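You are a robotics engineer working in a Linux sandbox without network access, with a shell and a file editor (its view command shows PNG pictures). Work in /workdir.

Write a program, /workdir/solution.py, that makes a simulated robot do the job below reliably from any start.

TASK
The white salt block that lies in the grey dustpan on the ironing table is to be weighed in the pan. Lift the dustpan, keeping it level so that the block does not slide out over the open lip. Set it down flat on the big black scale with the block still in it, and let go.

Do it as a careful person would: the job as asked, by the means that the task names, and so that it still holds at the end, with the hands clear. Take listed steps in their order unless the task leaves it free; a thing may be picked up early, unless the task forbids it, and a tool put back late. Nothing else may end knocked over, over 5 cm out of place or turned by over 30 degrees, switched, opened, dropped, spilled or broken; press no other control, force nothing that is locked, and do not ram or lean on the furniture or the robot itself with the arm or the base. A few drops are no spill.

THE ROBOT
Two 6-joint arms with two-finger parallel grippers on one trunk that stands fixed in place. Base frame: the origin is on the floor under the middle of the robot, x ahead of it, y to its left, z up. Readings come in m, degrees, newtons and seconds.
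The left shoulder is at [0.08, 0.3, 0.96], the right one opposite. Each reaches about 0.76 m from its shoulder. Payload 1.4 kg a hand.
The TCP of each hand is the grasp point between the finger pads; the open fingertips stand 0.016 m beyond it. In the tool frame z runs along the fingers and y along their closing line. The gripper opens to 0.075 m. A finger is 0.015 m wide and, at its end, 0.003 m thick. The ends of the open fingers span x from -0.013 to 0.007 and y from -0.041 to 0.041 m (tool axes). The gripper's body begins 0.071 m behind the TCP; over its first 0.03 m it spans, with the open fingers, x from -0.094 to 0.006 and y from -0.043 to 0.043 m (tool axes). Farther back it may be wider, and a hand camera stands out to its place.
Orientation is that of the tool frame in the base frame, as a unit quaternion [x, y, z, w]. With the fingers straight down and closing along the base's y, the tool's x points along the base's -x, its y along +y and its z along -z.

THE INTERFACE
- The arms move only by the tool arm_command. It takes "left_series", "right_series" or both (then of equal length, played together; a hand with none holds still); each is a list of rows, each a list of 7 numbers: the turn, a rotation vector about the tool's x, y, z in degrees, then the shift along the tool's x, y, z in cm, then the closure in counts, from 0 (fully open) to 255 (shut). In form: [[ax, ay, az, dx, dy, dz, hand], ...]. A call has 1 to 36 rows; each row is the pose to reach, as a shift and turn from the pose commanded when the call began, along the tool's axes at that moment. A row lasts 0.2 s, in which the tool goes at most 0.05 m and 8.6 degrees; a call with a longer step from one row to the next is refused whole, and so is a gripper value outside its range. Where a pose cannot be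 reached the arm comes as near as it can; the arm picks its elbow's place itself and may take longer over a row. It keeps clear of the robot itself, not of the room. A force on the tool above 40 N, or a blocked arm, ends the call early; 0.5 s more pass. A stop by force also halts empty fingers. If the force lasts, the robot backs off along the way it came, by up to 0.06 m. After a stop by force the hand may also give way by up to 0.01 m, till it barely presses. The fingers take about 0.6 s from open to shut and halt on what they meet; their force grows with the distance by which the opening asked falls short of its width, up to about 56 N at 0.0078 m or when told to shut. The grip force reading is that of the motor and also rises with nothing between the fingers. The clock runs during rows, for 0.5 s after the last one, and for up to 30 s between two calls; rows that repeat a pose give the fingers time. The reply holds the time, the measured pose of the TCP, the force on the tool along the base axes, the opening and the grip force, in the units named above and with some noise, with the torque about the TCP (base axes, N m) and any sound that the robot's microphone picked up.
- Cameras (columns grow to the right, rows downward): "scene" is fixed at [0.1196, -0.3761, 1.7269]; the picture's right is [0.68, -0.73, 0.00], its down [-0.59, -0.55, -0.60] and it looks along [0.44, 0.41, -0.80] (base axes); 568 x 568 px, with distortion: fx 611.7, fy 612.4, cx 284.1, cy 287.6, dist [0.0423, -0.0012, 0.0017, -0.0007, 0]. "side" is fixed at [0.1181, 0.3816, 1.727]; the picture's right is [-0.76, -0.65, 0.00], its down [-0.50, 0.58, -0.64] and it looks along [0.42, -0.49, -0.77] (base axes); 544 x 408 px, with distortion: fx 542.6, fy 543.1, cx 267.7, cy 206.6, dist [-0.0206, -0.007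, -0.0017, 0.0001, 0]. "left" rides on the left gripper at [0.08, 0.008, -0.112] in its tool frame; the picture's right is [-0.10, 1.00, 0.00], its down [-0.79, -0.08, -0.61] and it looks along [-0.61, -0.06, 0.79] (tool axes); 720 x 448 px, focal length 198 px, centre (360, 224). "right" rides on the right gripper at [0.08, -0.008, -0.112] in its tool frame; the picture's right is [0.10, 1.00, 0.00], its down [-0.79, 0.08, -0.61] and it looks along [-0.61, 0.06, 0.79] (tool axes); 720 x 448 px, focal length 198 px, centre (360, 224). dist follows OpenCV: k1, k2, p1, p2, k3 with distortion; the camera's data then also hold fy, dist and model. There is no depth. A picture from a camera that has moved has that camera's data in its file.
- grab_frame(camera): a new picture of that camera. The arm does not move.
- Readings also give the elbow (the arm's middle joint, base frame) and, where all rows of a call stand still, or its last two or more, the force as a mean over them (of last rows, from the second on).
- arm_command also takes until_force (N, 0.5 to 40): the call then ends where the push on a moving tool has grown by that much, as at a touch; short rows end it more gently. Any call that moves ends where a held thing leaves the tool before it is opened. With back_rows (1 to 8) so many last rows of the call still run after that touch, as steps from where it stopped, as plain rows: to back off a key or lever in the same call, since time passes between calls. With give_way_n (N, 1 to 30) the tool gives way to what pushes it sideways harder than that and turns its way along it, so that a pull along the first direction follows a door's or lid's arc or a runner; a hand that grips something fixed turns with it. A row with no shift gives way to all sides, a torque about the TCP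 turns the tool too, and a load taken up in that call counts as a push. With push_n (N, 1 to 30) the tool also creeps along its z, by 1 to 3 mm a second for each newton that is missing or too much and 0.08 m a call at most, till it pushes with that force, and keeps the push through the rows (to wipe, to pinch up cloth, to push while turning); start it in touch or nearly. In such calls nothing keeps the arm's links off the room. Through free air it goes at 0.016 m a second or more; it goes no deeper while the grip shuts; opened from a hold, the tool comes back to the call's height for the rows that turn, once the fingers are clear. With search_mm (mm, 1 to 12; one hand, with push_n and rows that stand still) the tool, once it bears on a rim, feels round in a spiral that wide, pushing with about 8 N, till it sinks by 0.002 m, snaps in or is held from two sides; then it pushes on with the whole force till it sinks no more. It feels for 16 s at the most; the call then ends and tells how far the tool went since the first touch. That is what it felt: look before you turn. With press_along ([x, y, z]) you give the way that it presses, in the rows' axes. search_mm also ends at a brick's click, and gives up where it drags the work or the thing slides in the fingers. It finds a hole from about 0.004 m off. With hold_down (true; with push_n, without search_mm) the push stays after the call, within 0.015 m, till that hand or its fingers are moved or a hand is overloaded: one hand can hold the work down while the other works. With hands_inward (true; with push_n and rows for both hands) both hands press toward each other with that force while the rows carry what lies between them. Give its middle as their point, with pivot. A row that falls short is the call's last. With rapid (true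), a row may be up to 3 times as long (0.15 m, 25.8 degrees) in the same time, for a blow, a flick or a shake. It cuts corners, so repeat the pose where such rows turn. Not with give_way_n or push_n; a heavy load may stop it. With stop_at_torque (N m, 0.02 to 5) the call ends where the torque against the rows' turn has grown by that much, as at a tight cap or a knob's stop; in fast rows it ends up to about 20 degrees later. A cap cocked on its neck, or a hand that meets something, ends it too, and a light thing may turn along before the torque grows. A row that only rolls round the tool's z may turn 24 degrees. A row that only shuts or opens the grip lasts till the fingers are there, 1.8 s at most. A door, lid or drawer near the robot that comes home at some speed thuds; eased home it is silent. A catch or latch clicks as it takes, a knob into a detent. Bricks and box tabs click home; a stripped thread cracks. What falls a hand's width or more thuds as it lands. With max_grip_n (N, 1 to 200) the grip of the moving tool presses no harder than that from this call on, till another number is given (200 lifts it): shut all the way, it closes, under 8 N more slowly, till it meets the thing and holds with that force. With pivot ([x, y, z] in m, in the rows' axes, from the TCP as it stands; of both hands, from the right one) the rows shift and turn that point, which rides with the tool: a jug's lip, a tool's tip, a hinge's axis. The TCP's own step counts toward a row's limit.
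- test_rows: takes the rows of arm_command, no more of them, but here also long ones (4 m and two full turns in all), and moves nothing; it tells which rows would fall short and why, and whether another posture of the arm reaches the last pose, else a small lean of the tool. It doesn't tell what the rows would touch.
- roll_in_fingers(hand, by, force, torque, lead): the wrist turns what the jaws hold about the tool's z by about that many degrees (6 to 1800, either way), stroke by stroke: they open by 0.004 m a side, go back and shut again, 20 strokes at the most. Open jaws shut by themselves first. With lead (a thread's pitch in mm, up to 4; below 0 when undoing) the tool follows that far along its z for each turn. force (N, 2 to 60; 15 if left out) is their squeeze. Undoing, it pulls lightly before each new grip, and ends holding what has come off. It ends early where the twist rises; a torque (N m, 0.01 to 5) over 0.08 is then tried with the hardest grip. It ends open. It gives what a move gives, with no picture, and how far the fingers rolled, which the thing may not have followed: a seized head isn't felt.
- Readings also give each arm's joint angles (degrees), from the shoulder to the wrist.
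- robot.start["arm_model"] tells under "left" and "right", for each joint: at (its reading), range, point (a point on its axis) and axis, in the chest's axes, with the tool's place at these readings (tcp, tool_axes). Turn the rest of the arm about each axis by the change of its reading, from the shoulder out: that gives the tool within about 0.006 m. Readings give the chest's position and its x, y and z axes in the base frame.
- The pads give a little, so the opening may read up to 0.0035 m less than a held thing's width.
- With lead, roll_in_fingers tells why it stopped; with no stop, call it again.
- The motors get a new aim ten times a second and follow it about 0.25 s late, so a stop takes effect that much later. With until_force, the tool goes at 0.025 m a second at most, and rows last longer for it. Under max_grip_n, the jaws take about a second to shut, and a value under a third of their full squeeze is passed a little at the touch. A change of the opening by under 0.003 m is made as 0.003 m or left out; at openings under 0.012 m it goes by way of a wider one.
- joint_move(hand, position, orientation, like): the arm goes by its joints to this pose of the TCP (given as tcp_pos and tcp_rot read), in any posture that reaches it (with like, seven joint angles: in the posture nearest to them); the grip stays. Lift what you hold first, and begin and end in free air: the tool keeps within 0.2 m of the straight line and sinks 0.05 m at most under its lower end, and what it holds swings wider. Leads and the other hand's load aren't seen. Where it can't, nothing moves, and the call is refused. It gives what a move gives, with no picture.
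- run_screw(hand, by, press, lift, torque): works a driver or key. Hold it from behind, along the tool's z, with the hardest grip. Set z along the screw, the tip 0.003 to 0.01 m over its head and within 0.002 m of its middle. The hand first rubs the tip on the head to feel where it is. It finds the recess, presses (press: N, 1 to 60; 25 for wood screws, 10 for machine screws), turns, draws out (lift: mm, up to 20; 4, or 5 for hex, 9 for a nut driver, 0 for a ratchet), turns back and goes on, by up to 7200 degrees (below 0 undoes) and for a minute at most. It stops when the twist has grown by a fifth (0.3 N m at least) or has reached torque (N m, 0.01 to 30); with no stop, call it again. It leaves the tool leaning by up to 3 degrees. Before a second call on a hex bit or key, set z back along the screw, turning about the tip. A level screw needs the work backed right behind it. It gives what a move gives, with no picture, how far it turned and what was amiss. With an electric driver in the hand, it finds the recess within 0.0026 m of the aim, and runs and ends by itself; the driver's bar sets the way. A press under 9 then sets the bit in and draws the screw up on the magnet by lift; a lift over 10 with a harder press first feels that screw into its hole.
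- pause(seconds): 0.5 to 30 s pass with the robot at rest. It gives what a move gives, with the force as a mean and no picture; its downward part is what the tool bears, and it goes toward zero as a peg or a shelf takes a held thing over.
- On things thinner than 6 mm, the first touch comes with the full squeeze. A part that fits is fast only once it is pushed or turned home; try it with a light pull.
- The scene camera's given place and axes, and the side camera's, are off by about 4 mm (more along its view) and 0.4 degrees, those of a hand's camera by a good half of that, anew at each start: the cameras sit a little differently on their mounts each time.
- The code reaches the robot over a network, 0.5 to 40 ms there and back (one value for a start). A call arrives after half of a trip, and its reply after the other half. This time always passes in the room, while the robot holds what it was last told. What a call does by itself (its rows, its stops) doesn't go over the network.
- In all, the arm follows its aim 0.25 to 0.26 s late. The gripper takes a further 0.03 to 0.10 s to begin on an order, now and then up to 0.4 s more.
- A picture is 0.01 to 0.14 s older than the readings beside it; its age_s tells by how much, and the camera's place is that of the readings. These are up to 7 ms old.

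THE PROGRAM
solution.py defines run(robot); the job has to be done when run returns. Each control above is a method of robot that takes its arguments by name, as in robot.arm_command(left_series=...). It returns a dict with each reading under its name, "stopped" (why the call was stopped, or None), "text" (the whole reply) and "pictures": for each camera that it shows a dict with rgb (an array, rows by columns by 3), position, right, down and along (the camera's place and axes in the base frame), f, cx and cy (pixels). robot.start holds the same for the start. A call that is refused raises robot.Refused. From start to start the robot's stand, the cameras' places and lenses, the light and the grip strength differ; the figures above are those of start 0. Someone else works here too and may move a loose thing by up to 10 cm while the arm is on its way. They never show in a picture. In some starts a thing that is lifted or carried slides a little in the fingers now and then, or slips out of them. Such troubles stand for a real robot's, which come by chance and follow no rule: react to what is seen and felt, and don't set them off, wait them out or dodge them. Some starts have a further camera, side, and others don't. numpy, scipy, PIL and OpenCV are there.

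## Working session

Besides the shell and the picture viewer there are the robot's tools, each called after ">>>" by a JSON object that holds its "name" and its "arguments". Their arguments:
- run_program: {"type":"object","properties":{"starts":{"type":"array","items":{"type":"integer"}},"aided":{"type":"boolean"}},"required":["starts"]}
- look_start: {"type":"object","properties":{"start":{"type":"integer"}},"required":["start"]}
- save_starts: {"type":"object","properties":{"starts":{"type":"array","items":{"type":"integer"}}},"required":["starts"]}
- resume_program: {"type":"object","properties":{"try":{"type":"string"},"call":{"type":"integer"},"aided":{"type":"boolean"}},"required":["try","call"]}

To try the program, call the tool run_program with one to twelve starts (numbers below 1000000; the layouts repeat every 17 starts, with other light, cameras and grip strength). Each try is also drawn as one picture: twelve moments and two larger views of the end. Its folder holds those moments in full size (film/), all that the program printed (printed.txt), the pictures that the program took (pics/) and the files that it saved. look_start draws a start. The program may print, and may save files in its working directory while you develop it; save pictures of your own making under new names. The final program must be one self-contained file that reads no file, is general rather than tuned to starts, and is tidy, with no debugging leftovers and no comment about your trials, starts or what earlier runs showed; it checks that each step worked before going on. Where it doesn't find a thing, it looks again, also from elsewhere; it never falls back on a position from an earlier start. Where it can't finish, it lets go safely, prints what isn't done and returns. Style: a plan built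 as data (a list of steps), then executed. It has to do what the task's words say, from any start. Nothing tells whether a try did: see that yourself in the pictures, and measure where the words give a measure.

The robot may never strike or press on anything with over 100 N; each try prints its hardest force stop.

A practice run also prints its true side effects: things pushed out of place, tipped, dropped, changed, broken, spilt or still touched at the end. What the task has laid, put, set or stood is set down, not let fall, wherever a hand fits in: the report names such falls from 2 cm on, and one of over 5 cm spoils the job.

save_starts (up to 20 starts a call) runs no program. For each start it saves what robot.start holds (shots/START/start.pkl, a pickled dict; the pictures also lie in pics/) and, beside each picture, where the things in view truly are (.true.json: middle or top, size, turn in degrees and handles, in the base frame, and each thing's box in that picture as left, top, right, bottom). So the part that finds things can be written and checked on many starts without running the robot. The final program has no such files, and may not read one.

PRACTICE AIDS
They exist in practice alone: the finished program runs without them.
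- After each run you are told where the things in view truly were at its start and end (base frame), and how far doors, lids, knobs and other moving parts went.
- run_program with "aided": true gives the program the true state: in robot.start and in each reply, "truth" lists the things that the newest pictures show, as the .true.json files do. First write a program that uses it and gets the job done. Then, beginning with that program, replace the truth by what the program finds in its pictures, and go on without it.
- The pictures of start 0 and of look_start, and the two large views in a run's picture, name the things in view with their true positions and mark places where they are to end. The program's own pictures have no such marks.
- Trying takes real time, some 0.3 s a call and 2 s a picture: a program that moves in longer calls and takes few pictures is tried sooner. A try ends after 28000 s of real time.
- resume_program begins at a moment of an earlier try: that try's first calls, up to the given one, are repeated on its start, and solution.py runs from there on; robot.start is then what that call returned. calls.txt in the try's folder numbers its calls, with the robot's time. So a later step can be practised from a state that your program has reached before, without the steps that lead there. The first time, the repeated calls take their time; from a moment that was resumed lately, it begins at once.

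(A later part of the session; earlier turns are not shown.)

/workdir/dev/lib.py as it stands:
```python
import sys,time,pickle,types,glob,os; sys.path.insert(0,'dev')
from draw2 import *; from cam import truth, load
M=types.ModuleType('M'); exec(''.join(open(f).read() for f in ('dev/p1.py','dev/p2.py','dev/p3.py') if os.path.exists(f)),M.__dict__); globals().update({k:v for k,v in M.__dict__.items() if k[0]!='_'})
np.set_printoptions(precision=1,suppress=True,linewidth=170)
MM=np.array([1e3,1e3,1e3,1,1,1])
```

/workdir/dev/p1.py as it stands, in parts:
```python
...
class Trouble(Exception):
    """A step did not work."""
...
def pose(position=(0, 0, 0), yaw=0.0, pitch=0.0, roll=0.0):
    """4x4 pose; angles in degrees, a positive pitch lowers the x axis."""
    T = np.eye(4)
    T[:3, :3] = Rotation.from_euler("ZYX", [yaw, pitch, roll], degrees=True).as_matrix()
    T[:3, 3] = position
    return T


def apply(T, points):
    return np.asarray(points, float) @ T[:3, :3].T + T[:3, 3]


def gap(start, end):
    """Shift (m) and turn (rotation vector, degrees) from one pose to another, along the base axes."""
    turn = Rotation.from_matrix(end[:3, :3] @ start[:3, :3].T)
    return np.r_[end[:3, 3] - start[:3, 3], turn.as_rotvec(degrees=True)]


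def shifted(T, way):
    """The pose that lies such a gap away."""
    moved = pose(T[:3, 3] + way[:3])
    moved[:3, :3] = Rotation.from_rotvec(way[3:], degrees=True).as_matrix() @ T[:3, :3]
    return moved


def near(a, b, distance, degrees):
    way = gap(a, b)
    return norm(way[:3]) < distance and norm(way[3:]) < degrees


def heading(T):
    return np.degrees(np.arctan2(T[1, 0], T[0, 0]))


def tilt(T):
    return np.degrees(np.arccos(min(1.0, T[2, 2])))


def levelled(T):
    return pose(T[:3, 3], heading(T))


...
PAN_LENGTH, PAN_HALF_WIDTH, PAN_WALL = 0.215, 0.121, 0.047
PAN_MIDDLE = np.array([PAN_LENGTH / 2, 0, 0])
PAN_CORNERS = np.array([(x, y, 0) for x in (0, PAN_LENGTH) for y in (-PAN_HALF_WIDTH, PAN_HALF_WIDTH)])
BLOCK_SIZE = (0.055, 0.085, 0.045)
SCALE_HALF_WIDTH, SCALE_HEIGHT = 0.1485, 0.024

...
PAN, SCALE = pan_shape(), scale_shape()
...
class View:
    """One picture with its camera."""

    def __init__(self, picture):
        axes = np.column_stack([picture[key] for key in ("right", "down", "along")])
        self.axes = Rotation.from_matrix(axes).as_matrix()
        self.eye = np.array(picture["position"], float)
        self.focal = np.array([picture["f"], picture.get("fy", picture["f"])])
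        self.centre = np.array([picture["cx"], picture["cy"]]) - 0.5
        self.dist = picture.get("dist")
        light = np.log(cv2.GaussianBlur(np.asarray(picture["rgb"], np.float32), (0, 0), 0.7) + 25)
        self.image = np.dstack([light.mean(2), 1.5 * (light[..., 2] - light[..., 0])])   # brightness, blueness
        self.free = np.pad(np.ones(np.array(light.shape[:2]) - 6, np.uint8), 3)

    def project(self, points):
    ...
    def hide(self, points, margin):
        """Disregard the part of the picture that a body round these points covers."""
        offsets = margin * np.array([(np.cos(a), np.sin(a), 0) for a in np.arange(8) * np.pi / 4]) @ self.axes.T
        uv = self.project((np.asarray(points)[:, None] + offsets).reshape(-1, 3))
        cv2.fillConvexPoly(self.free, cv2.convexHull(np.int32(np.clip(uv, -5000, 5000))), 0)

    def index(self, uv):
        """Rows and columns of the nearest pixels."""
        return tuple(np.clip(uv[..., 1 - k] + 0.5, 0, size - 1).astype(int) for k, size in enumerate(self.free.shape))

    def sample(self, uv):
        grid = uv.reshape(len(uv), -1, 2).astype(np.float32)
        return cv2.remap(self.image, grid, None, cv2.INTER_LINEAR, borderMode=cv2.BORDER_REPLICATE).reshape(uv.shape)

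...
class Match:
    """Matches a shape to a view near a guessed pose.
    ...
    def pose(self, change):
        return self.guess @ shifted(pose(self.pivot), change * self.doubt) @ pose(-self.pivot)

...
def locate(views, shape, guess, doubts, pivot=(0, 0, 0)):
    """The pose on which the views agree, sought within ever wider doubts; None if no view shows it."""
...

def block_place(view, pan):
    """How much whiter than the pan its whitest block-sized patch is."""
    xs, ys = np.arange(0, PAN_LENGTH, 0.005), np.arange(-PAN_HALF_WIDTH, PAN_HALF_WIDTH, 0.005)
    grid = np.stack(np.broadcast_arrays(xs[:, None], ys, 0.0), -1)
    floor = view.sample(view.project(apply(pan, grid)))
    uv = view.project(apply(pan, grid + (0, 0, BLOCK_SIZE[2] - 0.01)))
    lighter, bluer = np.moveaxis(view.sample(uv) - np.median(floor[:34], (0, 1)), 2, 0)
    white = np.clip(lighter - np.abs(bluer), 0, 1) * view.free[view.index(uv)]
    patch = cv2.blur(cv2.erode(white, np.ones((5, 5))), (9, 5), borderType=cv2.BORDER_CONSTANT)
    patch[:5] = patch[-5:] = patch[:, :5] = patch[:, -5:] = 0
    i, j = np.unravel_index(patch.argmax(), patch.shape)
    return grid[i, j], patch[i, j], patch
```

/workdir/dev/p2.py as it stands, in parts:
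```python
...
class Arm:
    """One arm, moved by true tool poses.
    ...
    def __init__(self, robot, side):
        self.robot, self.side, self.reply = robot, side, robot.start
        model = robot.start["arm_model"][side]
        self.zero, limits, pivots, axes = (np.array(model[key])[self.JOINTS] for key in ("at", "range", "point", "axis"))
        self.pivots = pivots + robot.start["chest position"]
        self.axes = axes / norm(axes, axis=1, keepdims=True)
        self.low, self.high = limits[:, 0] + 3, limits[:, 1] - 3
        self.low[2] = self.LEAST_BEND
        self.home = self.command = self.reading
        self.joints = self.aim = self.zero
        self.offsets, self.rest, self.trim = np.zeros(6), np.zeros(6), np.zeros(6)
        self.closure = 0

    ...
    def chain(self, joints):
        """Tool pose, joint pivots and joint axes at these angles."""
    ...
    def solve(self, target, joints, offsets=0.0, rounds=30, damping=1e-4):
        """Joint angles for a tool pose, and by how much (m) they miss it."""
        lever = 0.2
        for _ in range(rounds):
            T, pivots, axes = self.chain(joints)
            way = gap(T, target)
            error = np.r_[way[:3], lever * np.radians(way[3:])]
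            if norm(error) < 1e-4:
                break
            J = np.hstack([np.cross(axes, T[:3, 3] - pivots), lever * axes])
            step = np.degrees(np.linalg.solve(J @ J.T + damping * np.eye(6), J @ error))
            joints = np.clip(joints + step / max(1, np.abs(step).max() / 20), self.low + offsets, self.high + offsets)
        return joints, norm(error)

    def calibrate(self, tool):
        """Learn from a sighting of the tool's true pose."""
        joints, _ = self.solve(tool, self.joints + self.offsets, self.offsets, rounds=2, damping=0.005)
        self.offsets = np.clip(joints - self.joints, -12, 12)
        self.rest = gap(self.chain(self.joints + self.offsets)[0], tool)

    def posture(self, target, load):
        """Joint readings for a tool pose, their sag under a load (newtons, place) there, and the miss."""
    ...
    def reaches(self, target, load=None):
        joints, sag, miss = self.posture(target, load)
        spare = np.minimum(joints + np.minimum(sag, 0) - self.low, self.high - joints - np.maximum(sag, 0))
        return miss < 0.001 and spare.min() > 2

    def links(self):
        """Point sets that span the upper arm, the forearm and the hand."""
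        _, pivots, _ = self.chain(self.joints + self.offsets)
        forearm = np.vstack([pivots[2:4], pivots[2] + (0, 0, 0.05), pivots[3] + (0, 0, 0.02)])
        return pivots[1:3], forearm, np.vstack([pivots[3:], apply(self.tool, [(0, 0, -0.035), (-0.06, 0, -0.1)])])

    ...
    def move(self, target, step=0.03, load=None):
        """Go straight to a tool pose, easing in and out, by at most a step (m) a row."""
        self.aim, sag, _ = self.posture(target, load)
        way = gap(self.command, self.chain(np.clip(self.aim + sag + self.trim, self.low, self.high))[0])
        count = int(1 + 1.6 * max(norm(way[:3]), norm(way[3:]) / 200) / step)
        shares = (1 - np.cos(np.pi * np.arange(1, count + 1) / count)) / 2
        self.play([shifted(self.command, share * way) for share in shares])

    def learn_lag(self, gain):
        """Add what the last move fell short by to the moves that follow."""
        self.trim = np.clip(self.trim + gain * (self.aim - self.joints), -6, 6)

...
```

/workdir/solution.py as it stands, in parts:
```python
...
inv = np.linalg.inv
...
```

View /workdir/dev/v.png

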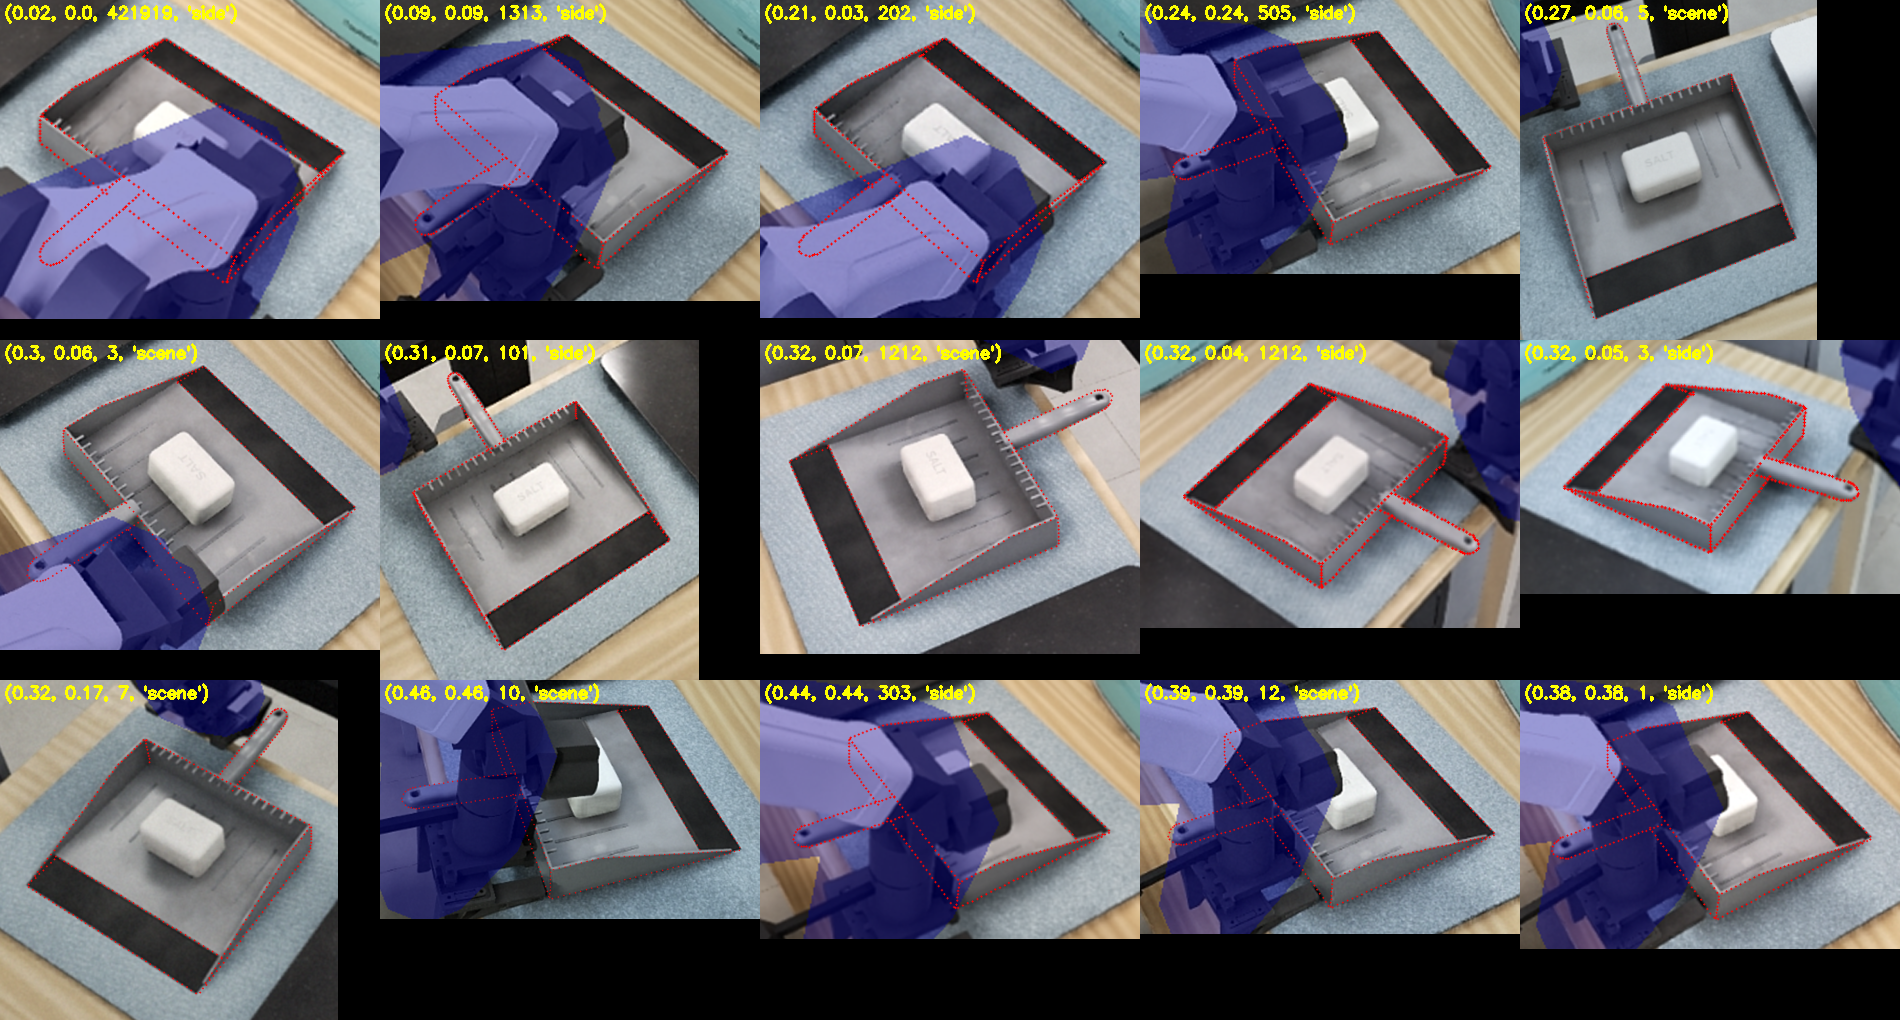

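```bash
cd /workdir; python - <<'E'
s=open('dev/p1.py').read()
a=s.index('def block_place')
s=s[:a]+'''def block_contrast(view, pan):
    """How much whiter than the pan's floor the whitest block-sized patch within the pan is."""
    xs, ys = np.arange(0, PAN_LENGTH, 0.005), np.arange(-PAN_HALF_WIDTH, PAN_HALF_WIDTH, 0.005)
    grid = np.stack(np.broadcast_arrays(xs[:, None], ys, 0.0), -1)
    floor = view.sample(view.project(apply(pan, grid[xs < 0.17])))
    uv = view.project(apply(pan, grid + (0, 0, 0.035)))
    lighter, bluer = np.moveaxis(view.sample(uv) - (np.percentile(floor[..., 0], 60), np.median(floor[..., 1])), 2, 0)
    white = np.clip(lighter - np.abs(bluer), 0, 1) * view.free[view.index(uv)]
    return cv2.blur(cv2.erode(white, np.ones((5, 5))), (9, 5))[5:-5, 5:-5].max()
'''
s=s.replace('BLOCK_SIZE = (0.055, 0.085, 0.045)\n','')
s=s.replace('''    def __init__(self, picture):
        axes = np.column_stack([picture[key] for key in ("right", "down", "along")])
        self.axes = Rotation.from_matrix(axes).as_matrix()
        self.eye = np.array(picture["position"], float)
''','''    def __init__(self, picture, correction=np.eye(4)):
        axes = np.column_stack([picture[key] for key in ("right", "down", "along")])
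        self.axes = correction[:3, :3] @ Rotation.from_matrix(axes).as_matrix()
        self.eye = apply(correction, picture["position"])
''').replace('"""One picture with its camera."""','"""One picture with its camera, whose given pose may be corrected."""')
open('dev/p1.py','w').write(s)
s=open('dev/p2.py').read()
s=s.replace('''        _, pivots, _ = self.chain(self.joints + self.offsets)
        forearm = np.vstack([pivots[2:4], pivots[2] + (0, 0, 0.05), pivots[3] + (0, 0, 0.02)])
        return pivots[1:3], forearm, np.vstack([pivots[3:], apply(self.tool, [(0, 0, -0.035), (-0.06, 0, -0.1)])])''','''        _, pivots, axes = self.chain(self.joints + self.offsets)
        forearm = [*pivots[2:4], pivots[2] + (0, 0, 0.05), pivots[3] + (0, 0, 0.02)]
        hand = [*pivots[3:], pivots[4] - 0.03 * axes[4], *apply(self.tool, [(0, 0, -0.035), (-0.06, 0, -0.1)])]
        return pivots[1:3], forearm, hand''')
s=s.replace('''self.robot, self.side, self.reply = robot, side, robot.start
''','''self.robot, self.side, self.reply = robot, side, robot.start
        self.outward = 1 if side == "left" else -1
''')
open('dev/p2.py','w').write(s)
E
cat > dev/p3.py <<'E'


# ---------------------------------------------------------------- the job

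def hand_pose(position, lean, yaw=0.0):
    """Tool pose with the fingers closing sideways, leaning ahead from straight down."""
    return pose(position, yaw, -lean) @ np.diag([-1.0, 1, -1, 1])


# Tool poses in the pan's frame. The grip is deep and close to the pan, where the load twists it least.
GRASP = hand_pose((-0.025, 0, 0.029), 52)
ABOVE = hand_pose((-0.045, 0, 0.095), 52)
CLEAR = hand_pose((-0.06, 0, 0.085), 52)
HOVERS = [hand_pose((-0.07, 0, z), lean) for z, lean in ((0.18, 35), (0.16, 45), (0.14, 55), (0.12, 62))]

WEIGHT, CENTRE_OF_MASS = 6.6, (0.075, 0, 0.025)     # N, and its place in the pan
HANDLE_WIDTH = (0.016, 0.029)
CLEARANCE, NOSE_UP = 0.014, 1.5                     # of the carried pan over the scale's top
LEG = 0.05                                          # carried between two looks
DISPLAY_SIDE = 0.014                                # the pan stays this much short of the middle, off the display

# Doubts: how far a thing may be from where it is expected (x, y, z in m; roll, pitch, yaw in degrees).
TABLE_AREA = pose((0.5, 0, 0.89))
PAN_ANYWHERE = (0.2, 0.4, 0.03, 2, 2, 30)
PAN_STILL, PAN_MOVED = (0.012, 0.012, 0.004, 1, 1, 2), (0.11, 0.11, 0.005, 1, 1, 25)
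PAN_FALLEN = (0.08, 0.08, 0.04, 10, 10, 20)
PAN_CARRIED = (0.015, 0.015, 0.012, 3, 3, 3), (0.04, 0.04, 0.03, 8, 10, 10)
SCALE_ANYWHERE = (0.2, 0.4, 0.002, 0.7, 0.7, 35)
SCALE_STILL, SCALE_MOVED = (0.012, 0.012, 0.002, 0.7, 0.7, 2), (0.11, 0.11, 0.002, 0.7, 0.7, 25)
FROM_LOOKOUT = (0.13, 0.17, 0.04, 6, 12, 20)
HAND_UNKNOWN = (0.035, 0.03, 0.03, 9, 15, 9), (0.06, 0.06, 0.06, 12, 20, 12)
HAND_KNOWN = (0.008, 0.008, 0.008, 3, 3, 3), (0.02, 0.02, 0.02, 6, 10, 6)


class Job:
    """What is known of the scene, and the steps of the work."""

    def __init__(self, robot):
        self.robot = robot
        self.arms = [Arm(robot, side) for side in ("left", "right")]
        self.arm = None
        self.cameras = {name: np.eye(4) for name in ("scene", "side") if name in robot.start["pictures"]}
        self.pan = self.scale = self.table = None
        self.held = None                # the pan in the tool's frame, while it is gripped
        self.taken_from = None
        self.spot = pose((-DISPLAY_SIDE, 0, 0) - PAN_MIDDLE)    # for the pan, in the scale's frame
        self.done = False

    # -------- looking

    def picture(self, camera):
        return self.robot.grab_frame(camera=camera)["pictures"][camera]

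    def room_views(self):
        views = [View(self.picture(name), correction) for name, correction in self.cameras.items()]
        for link in (link for arm in self.arms for link in arm.links()):
            for view in views:
                view.hide(link, 0.05)
        return views

    def hand_view(self, arm):
        return View(self.picture(arm.side), arm.tool @ inv(arm.reading))

    def vantages(self):
        """Room views, and for as long as more are asked for, views from the hands held over the table."""
        yield self.room_views(), None
        for arm in self.arms:
            for y in (0.25, 0.0):
                arm.move(hand_pose((0.3, 0.3 * arm.outward, 1.02), 10))
                arm.move(hand_pose((0.37, y * arm.outward, 1.1), 35, -20 * arm.outward * (y == 0)))
                yield [self.hand_view(arm)], arm
            self.park(arm)
            yield self.room_views(), None

    @staticmethod
    def spot_from_hand(views, arm, shape, middle):
        """Seek a thing that lies flat ahead of a hand; its seeming tilt is the hand's own error."""
        tcp = arm.tool[:3, 3]
        seen = locate(views, shape, pose((0.55, tcp[1], 0.9) - middle), [FROM_LOOKOUT], middle)
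        if seen is None:
            return None
        return shifted(pose(tcp), gap(seen, levelled(seen))) @ pose(-tcp) @ seen

    def find_pan(self, views):
        pan = None if self.pan is None else locate(views, PAN, self.pan, [PAN_CARRIED[0], PAN_FALLEN], PAN_MIDDLE)
        if pan is None:
            pan = locate(views, PAN, TABLE_AREA @ pose(-PAN_MIDDLE), [PAN_ANYWHERE], PAN_MIDDLE)
        if pan is not None and self.table is None:
            for name, view in zip(self.cameras, views):     # make the room cameras agree
                own = locate([view], PAN, pan, [(0.02, 0.02, 0.02, 1, 1, 2)], PAN_MIDDLE)
                if own is not None:
                    self.cameras[name] = pose(apply(pan, PAN_MIDDLE) - apply(own, PAN_MIDDLE))
                    view.eye += self.cameras[name][:3, 3]
        return pan

    def on_table(self, scale):
        return pose((*scale[:2, 3], self.table + SCALE_HEIGHT), heading(scale))

    def find_scale(self, views):
        for view in views:
            view.hide(apply(self.pan, PAN.points), 0.004)
        scale = None if self.scale is None else locate(views, SCALE, self.on_table(self.scale), [SCALE_STILL, SCALE_MOVED])
        if scale is None and self.held is None:
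            scale = locate(views, SCALE, self.on_table(TABLE_AREA), [SCALE_ANYWHERE])
        return None if scale is None else levelled(scale)

    def pan_in_hand(self, guess, doubts):
        """The pan's pose in the tool's frame, by the hand camera."""
        tool = self.arm.tool
        seen = locate([self.hand_view(self.arm)], PAN, guess, doubts, apply(inv(guess), tool[:3, 3]))
        return None if seen is None else inv(tool) @ seen

    def sight_handle(self, doubts):
        """Learn where the empty hand truly stands to the pan."""
        seen = self.pan_in_hand(self.pan, doubts)
        if seen is None:
            raise Trouble("the hand camera does not show the pan where it was")
        self.arm.calibrate(self.pan @ inv(seen))

    def confirm_pan(self):
        pan = locate(self.room_views(), PAN, self.pan, [PAN_STILL, PAN_MOVED], PAN_MIDDLE)
        if pan is not None and not near(pan, self.pan, 0.015, 4):
            self.pan = pan
            raise Trouble("the pan has been moved")

    def watch_load(self):
        """Learn how the gripped pan sits in the fingers and in the room, and where the scale is now."""
        self.pan = self.arm.tool @ self.held
        if not self.gripping():
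            raise Trouble("the handle is not between the fingers")
        held = self.pan_in_hand(self.pan, HAND_KNOWN)
        if held is not None:
            self.held, self.pan = held, self.arm.tool @ held
        views = self.room_views()
        pan = locate(views, PAN, self.pan, PAN_CARRIED, PAN_MIDDLE)
        if pan is not None:
            self.pan = pan
            self.arm.calibrate(pan @ inv(self.held))
        scale = self.find_scale(views)
        if scale is not None:
            self.scale = scale

    def gripping(self):
        return HANDLE_WIDTH[0] < self.arm.width < HANDLE_WIDTH[1]

    # -------- moving

    def park(self, arm):
        """Draw a hand back beside the trunk, out of the cameras' way."""
        parked = hand_pose((0.17, 0.45 * arm.outward, 0.98), 0, 50 * arm.outward)
        if not near(arm.tool, parked, 0.05, 15):
            arm.trim = np.zeros(6)
            arm.move(hand_pose((0.29, 0.31 * arm.outward, 1.0), 0), 0.04)
            arm.move(parked, 0.04)

    def hover(self, arm):
        return next((self.pan @ hover for hover in HOVERS if arm.reaches(self.pan @ hover)), None)

    def load(self):
        return WEIGHT, apply(self.held, CENTRE_OF_MASS)

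    def afloat(self, pan):
        """The pose in which the pan is carried over this place."""
        return pose((*pan[:2, 3], self.scale[2, 3] + CLEARANCE), heading(pan), -NOSE_UP)

    def is_afloat(self):
        lowest = apply(self.pan, PAN_CORNERS)[:, 2].min() - self.scale[2, 3]
        return lowest > CLEARANCE / 2 and tilt(self.pan) < 6

    def steer(self, pan, step=0.015):
        """Move the gripped pan toward a pose and see where it has got to."""
        self.arm.move(pan @ inv(self.held), step, self.load())
        self.arm.learn_lag(0.7)
        self.watch_load()

    def check_hold(self):
        if not near(inv(self.held), GRASP, 0.016, 14):
            raise Trouble("the handle has slid too far in the fingers")

    def landing(self):
        """The place on the scale, as central and square as may be, where the arm can set the pan and leave it."""
        inward = -self.arm.outward
        choices = sorted(((back, aside, yaw) for back in (0, 0.015, 0.03) for aside in (0, 0.015, 0.03, 0.05)
                          for yaw in range(0, 30, 5)), key=lambda c: 1.5 * c[0] + c[1] + 0.0015 * c[2])
        for back, aside, yaw in choices:
            self.spot = pose((-DISPLAY_SIDE - back, -inward * aside, 0), inward * yaw) @ pose(-PAN_MIDDLE)
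            pan = self.scale @ self.spot
            if self.arm.reaches(self.afloat(pan) @ inv(self.held), self.load()) and self.arm.reaches(pan @ CLEAR):
                return pan
        raise Trouble("the scale is out of reach")

    def lower(self, pan):
        """Ease the gripped pan down onto a flat place and hand its weight over."""
        self.arm.move(pan @ inv(self.held), 0.006, self.load())
        self.arm.trim = np.zeros(6)
        self.arm.move(pose((0, 0, -0.003)) @ pan @ inv(self.held), 0.008)

    def withdraw(self):
        """Open the hand and take it back and up, off the handle."""
        self.held = None
        self.arm.grip(0)
        way = CLEAR[:3, 3] - GRASP[:3, 3]
        way = pose(yaw=heading(self.pan))[:3, :3] @ way
        tool = self.arm.tool
        self.arm.move(pose(way) @ tool, 0.015)
        self.arm.move(pose(2 * way) @ tool)

    # -------- the steps

    def clear_view(self):
        for arm in self.arms:
            self.park(arm)

    def survey(self):
        pan = scale = None
        block = False
        for views, arm in self.vantages():
            seen = self.find_pan(views) if arm is None else self.spot_from_hand(views, arm, PAN, PAN_MIDDLE)
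            if seen is not None:
                block = block or any(block_contrast(view, seen) > 0.14 for view in views)
            if pan is None and seen is not None:
                pan = self.pan = seen
                self.table = apply(pan, PAN_MIDDLE)[2] if self.table is None else self.table
            if scale is None and pan is not None:
                scale = self.find_scale(views) if arm is None else self.spot_from_hand(views, arm, SCALE, np.zeros(3))
            if block and scale is not None:
                break
        self.clear_view()
        if pan is None or scale is None:
            raise Trouble("the %s is not to be seen" % ("pan" if pan is None else "scale"))
        if not block:
            raise Trouble("the block is not to be seen in the pan")
        self.scale = self.on_table(scale)
        self.done = near(pan, self.scale @ self.spot, 0.03, 12) and self.rests_on_scale()

    def rests_on_scale(self):
        return tilt(self.pan) < 3 and abs(apply(self.pan, PAN_MIDDLE)[2] - self.scale[2, 3]) < 0.011

    def approach(self):
        arms = sorted(self.arms, key=lambda arm: -arm.outward * self.pan[1, 3])
        arm = self.arm = next((a for a in arms if a.reaches(self.pan @ GRASP) and self.hover(a) is not None), None)
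        if arm is None:
            raise Trouble("the handle is out of reach")
        arm.move(hand_pose((0.29, 0.31 * arm.outward, 1.02), 10), 0.04)
        arm.move(self.hover(arm), 0.04)
        self.confirm_pan()
        self.sight_handle(HAND_UNKNOWN)
        arm.move(self.pan @ ABOVE)
        self.confirm_pan()
        self.sight_handle(HAND_KNOWN)
        if not near(arm.tool, self.pan @ ABOVE, 0.02, 8):
            raise Trouble("the hand is not over the handle")

    def straddle(self):
        for _ in range(5):
            self.arm.move(self.pan @ GRASP, 0.015)
            self.arm.learn_lag(0.8)
            self.sight_handle(HAND_KNOWN)
            way = gap(GRASP, inv(self.pan) @ self.arm.tool)
            if np.all(np.abs(way) < (0.003, 0.005, 0.003, 3, 3, 3)):
                return
        if not near(self.arm.tool, self.pan @ GRASP, 0.008, 5):
            raise Trouble("the fingers do not come to their place on the handle")

    def grip(self):
        self.arm.grip(255)
        self.held, self.taken_from = inv(self.arm.tool) @ self.pan, self.pan
        self.watch_load()
        self.check_hold()

    def lift(self):
        self.arm.trim = np.zeros(6)
        self.steer(self.pan @ pose((0, 0, 0.012), pitch=-NOSE_UP), 0.008)
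        for _ in range(6):
            self.check_hold()
            self.steer(self.afloat(self.taken_from), 0.008)
            if self.is_afloat():
                return
        raise Trouble("the pan does not come up level")

    def carry(self):
        for _ in range(25):
            self.check_hold()
            way = gap(levelled(self.pan), self.landing()) * [1, 1, 0, 0, 0, 1]
            if norm(way[:2]) < 0.012 and abs(way[5]) < 4:
                return
            share = min(1, LEG / norm(way[:2])) if self.is_afloat() else 0
            self.steer(self.afloat(shifted(levelled(self.pan), share * way)))
        raise Trouble("the pan does not get to the scale")

    def set_down(self):
        place = pose((*self.pan[:2, 3], self.scale[2, 3]), heading(self.pan))
        self.lower(place)
        for _ in range(3):
            self.watch_load()
            if self.rests_on_scale():
                return
            self.arm.learn_lag(0.7)
            self.arm.move(pose((0, 0, -0.003)) @ place @ inv(self.held), 0.008)
        raise Trouble("the pan does not come to lie flat")

    def let_go(self):
        self.withdraw()
        if self.arm.width < 0.06:
            raise Trouble("the hand has not opened")

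    def back_off(self):
        """After a trouble: put down what is still held, on the scale or where it came from, and withdraw."""
        if self.held is not None:
            self.pan = self.arm.tool @ self.held
            if self.gripping():
                over_scale = np.all(np.abs(apply(inv(self.scale) @ self.pan, CENTRE_OF_MASS)[:2]) < SCALE_HALF_WIDTH - 0.04)
                place = pose((*self.pan[:2, 3], self.scale[2, 3]), heading(self.pan)) if over_scale else self.taken_from
                if not near(self.pan, place, 0.03, 10):
                    self.arm.move(self.afloat(place) @ inv(self.held), 0.015, self.load())
                self.lower(place)
                self.pan = place
        if self.arm is not None and norm(self.arm.tool[:3, 3] - apply(self.pan, GRASP[:3, 3])) < 0.2:
            self.withdraw()


PLAN = [
    ("take the arms out of the view", Job.clear_view),
    ("find the pan, the block and the scale", Job.survey),
    ("bring a hand over the handle", Job.approach),
    ("put the fingers round the handle", Job.straddle),
    ("grip the handle", Job.grip),
    ("lift the pan", Job.lift),
    ("carry the pan over the scale", Job.carry),
    ("set the pan down", Job.set_down),
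    ("let go", Job.let_go),
    ("take the hands clear", Job.clear_view),
    ("check the result", Job.survey),
]
ATTEMPTS = 6


def run(robot):
    job = Job(robot)
    for _ in range(ATTEMPTS):
        try:
            for name, step in PLAN:
                step(job)
                if job.done:
                    print("Done: the pan lies flat on the scale with the block in it, and the hands are clear.")
                    return
            print("The pan does not lie well on the scale yet.")
        except (Trouble, robot.Refused) as trouble:
            print(f"Could not {name}: {trouble}.")
            for _ in range(3):
                try:
                    job.back_off()
                    break
                except (Trouble, robot.Refused) as hitch:
                    print(f"While backing off: {hitch}.")
    print("Not done: the pan with the block in it has not been seen lying flat on the scale.")
E
cat > dev/wrap.py <<'E'


# ================= development logging (not part of the final program)
import time as _time
np.set_printoptions(precision=1, suppress=True, linewidth=200)
_MM = np.array([1e3, 1e3, 1e3, 1, 1, 1]); _S = dict(truth={}, t=0, scores=[], n=0)
_OPT = dict(noside=False, blind=False)
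def _ang(T): return Rotation.from_matrix(T[:3, :3]).as_euler("ZYX", degrees=True)
def _p(T): return "None" if T is None else "%s%s" % (np.round(T[:3, 3] * 1000).astype(int), _ang(T))
def _tr(name):
    t = _S['truth'].get(name)
    return t and "%s y%s t%s z%s" % (np.round(np.array(t['centre']) * 1000).astype(int), t['yaw'], t['tilt'], t['foot_top_z'])
class _Robot:
    def __init__(s, r):
        s.r, s.start, s.Refused = r, dict(r.start), r.Refused
        if _OPT['noside']: s.start['pictures'] = {k: v for k, v in r.start['pictures'].items() if k != 'side'}
    def __getattr__(s, name):
        def call(**k):
            r = getattr(s.r, name)(**k); _S['n'] += 1
            _S['truth'].update({t['name']: t for t in r.get('truth') or []}); _S['t'] = r.get('time_s', _S['t'])
            if name == 'grab_frame' and _OPT['blind'] and k['camera'] in ('scene', 'side'):
                p = r['pictures'][k['camera']]; p['rgb'] = np.full_like(p['rgb'], 90)
            if r.get('stopped') or 'out of reach' in r.get('text', ''):
                print('   !! call', _S['n'], r.get('stopped'), [l for l in r['text'].split('\n') if not l.startswith(('left_', 'right_', 'chest', 'time'))])
            return r
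        return call
_best = Match.best
def _b(s):
    r = _best(s); _S['scores'].append('%s%d' % ('P' if s.shape is PAN else 'S', 100 * r[0])); return r
Match.best = _b
def _wrap(name, extra):
    f = getattr(Job, name)
    def g(j, *a, **k):
        try: return f(j, *a, **k)
        finally:
            print('%5.1f #%d %s' % (_S['t'], _S['n'], name[:7]), extra(j), ' '.join(_S['scores'])); _S['scores'].clear()
    setattr(Job, name, g)
    for i, (n, s) in enumerate(PLAN):
        if s is f: PLAN[i] = (n, g)
def _F(j): return np.round(j.arm.reply[j.arm.side + '_wrist_force']).astype(int)
_wrap('survey', lambda j: 'pan %s scale %s | %s | %s | blk %s' % (_p(j.pan), _p(j.scale), _tr('dustpan'), _tr('bathroom scale'), _tr('salt block')))
_wrap('sight_handle', lambda j: 'toG %s off %s trim %s F%s' % (gap(GRASP, inv(j.pan) @ j.arm.tool) * _MM, j.arm.offsets, j.arm.trim, _F(j)))
_wrap('watch_load', lambda j: 'pan %s hold %s trim %s w%.1f g%d F%s | %s' % (_p(j.pan), gap(GRASP, inv(j.held)) * _MM, j.arm.trim, j.arm.width * 1000, j.arm.reply[j.arm.side + '_grip_force'], _F(j), _tr('dustpan')))
_run = run
def run(robot):
    t = _time.process_time(); _run(_Robot(robot)); print('cpu %.0f time %.0f calls %d' % (_time.process_time() - t, _S['t'], _S['n']))
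E
cat > dev/build.sh <<'E'
#!/bin/bash
cd /workdir; cat dev/p1.py dev/p2.py dev/p3.py > solution.py
if [ -n "$1" ]; then cat dev/wrap.py >> solution.py; for o in "${@:2}"; do echo "_OPT['$o'] = True" >> solution.py; done; fi
python -m py_compile solution.py && wc -l solution.py
E
chmod +x dev/build.sh; dev/build.sh dev
cat > dev/t15.py <<'E'
from lib import *
st=pickle.load(open('shots/0/start.pkl','rb')); j=Job(types.SimpleNamespace(start=st)); 
for a in j.arms:
    o=a.outward
    print([a.reaches(T) for T in (hand_pose((0.17,.45*o,.98),0,50*o),hand_pose((.29,.31*o,1.0),0),hand_pose((.29,.31*o,1.02),10),hand_pose((.3,.3*o,1.02),10),hand_pose((.37,.25*o,1.1),35),hand_pose((.37,0,1.1),35,-20*o))])
j.arm=a=j.arms[1]; j.held=inv(GRASP)
for p in [(.478,-.17),(.428,-.22),(.33,-.22),(.578,-.17),(.478,-.32),(.55,-.27),(.478,-.07),(.478,0),(.55,0)]:
    j.pan=pose((*p,.886)); print(p,[int(a.reaches(j.pan@h)) for h in HOVERS+[ABOVE,GRASP]])
for p in [(.57,.17),(.52,.12),(.52,.17),(.57,.22),(.62,.17),(.67,.17),(.57,.27),(.64,.24)]:
    j.scale=pose((*p,.91)); t=time.time()
    try: L=j.landing(); print(p,(apply(j.spot,PAN_MIDDLE)*1000).round(),heading(L),round(time.time()-t,2),a.posture(L@pose(2*(CLEAR-GRASP)[:3,3])@GRASP,None)[2])
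    except Trouble as e: print(p,e)
E
python dev/t15.py
```

```text
861 solution.py
[np.True_, np.True_, np.True_, np.True_, np.True_, np.True_]
[np.True_, np.True_, np.True_, np.True_, np.True_, np.True_]
(0.478, -0.17) [1, 1, 1, 1, 1, 1]
(0.428, -0.22) [1, 1, 1, 1, 1, 1]
(0.33, -0.22) [1, 1, 1, 1, 1, 1]
(0.578, -0.17) [1, 1, 1, 1, 1, 1]
(0.478, -0.32) [1, 1, 1, 1, 1, 1]
(0.55, -0.27) [1, 1, 1, 1, 1, 1]
(0.478, -0.07) [1, 1, 1, 1, 1, 1]
(0.478, 0) [1, 1, 1, 1, 1, 1]
(0.55, 0) [0, 1, 1, 1, 1, 1]
(0.57, 0.17) [-14.   0.   0.] 5.0 0.01 5.4083105210313955e-05
(0.52, 0.12) [-14.   0.   0.] 0.0 0.0 2.5271225046225727e-05
(0.52, 0.17) [-14.   0.   0.] 0.0 0.0 0.09735110607210487
(0.57, 0.22) [-14.   0.   0.] 15.000000000000002 0.03 5.743853123884978e-05
(0.62, 0.17) [-14.   0.   0.] 5.0 0.01 0.11032184570977764
(0.67, 0.17) [-14.   0.   0.] 15.000000000000002 0.02 7.42275957345291e-05
(0.57, 0.27) [-14.   0.   0.] 25.0 0.06 3.107668397168522e-05
(0.64, 0.24) [-14.   0.   0.] 25.0 0.06 4.065722145950853e-05
```

```bash
cd /workdir; python - <<'E'
s=open('dev/p2.py').read()
s=s.replace('''        lever = 0.2
''','''        lever, low, high = 0.2, self.low + offsets, self.high + offsets
''')
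s=s.replace('''            step = np.degrees(np.linalg.solve(J @ J.T + damping * np.eye(6), J @ error))
            joints = np.clip(joints + step / max(1, np.abs(step).max() / 20), self.low + offsets, self.high + offsets)
''','''            for _ in range(2):      # the second time without the joints that are at their stops
                step = np.degrees(np.linalg.solve(J @ J.T + damping * np.eye(6), J @ error))
                J[((joints <= low) & (step < 0)) | ((joints >= high) & (step > 0))] = 0
            joints = np.clip(joints + step / max(1, np.abs(step).max() / 20), low, high)
''')
open('dev/p2.py','w').write(s)
E
python dev/t15.py | tail -8; dev/build.sh dev
```

```text
(0.57, 0.17) [-14.   0.   0.] 5.0 0.01 5.4083105210313955e-05
(0.52, 0.12) [-14.   0.   0.] 0.0 0.0 2.5271225046225727e-05
(0.52, 0.17) [-14.   0.   0.] 0.0 0.0 0.01636567962657878
(0.57, 0.22) [-14.   0.   0.] 15.000000000000002 0.03 5.743853123884978e-05
(0.62, 0.17) [-14.   0.   0.] 5.0 0.01 0.007569092475377352
(0.67, 0.17) [-14.   0.   0.] 15.000000000000002 0.03 7.42275957345291e-05
(0.57, 0.27) [-14.   0.   0.] 25.0 0.07 3.107668397168522e-05
(0.64, 0.24) [-14.   0.   0.] 25.0 0.06 4.065722145950853e-05
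863 solution.py
```

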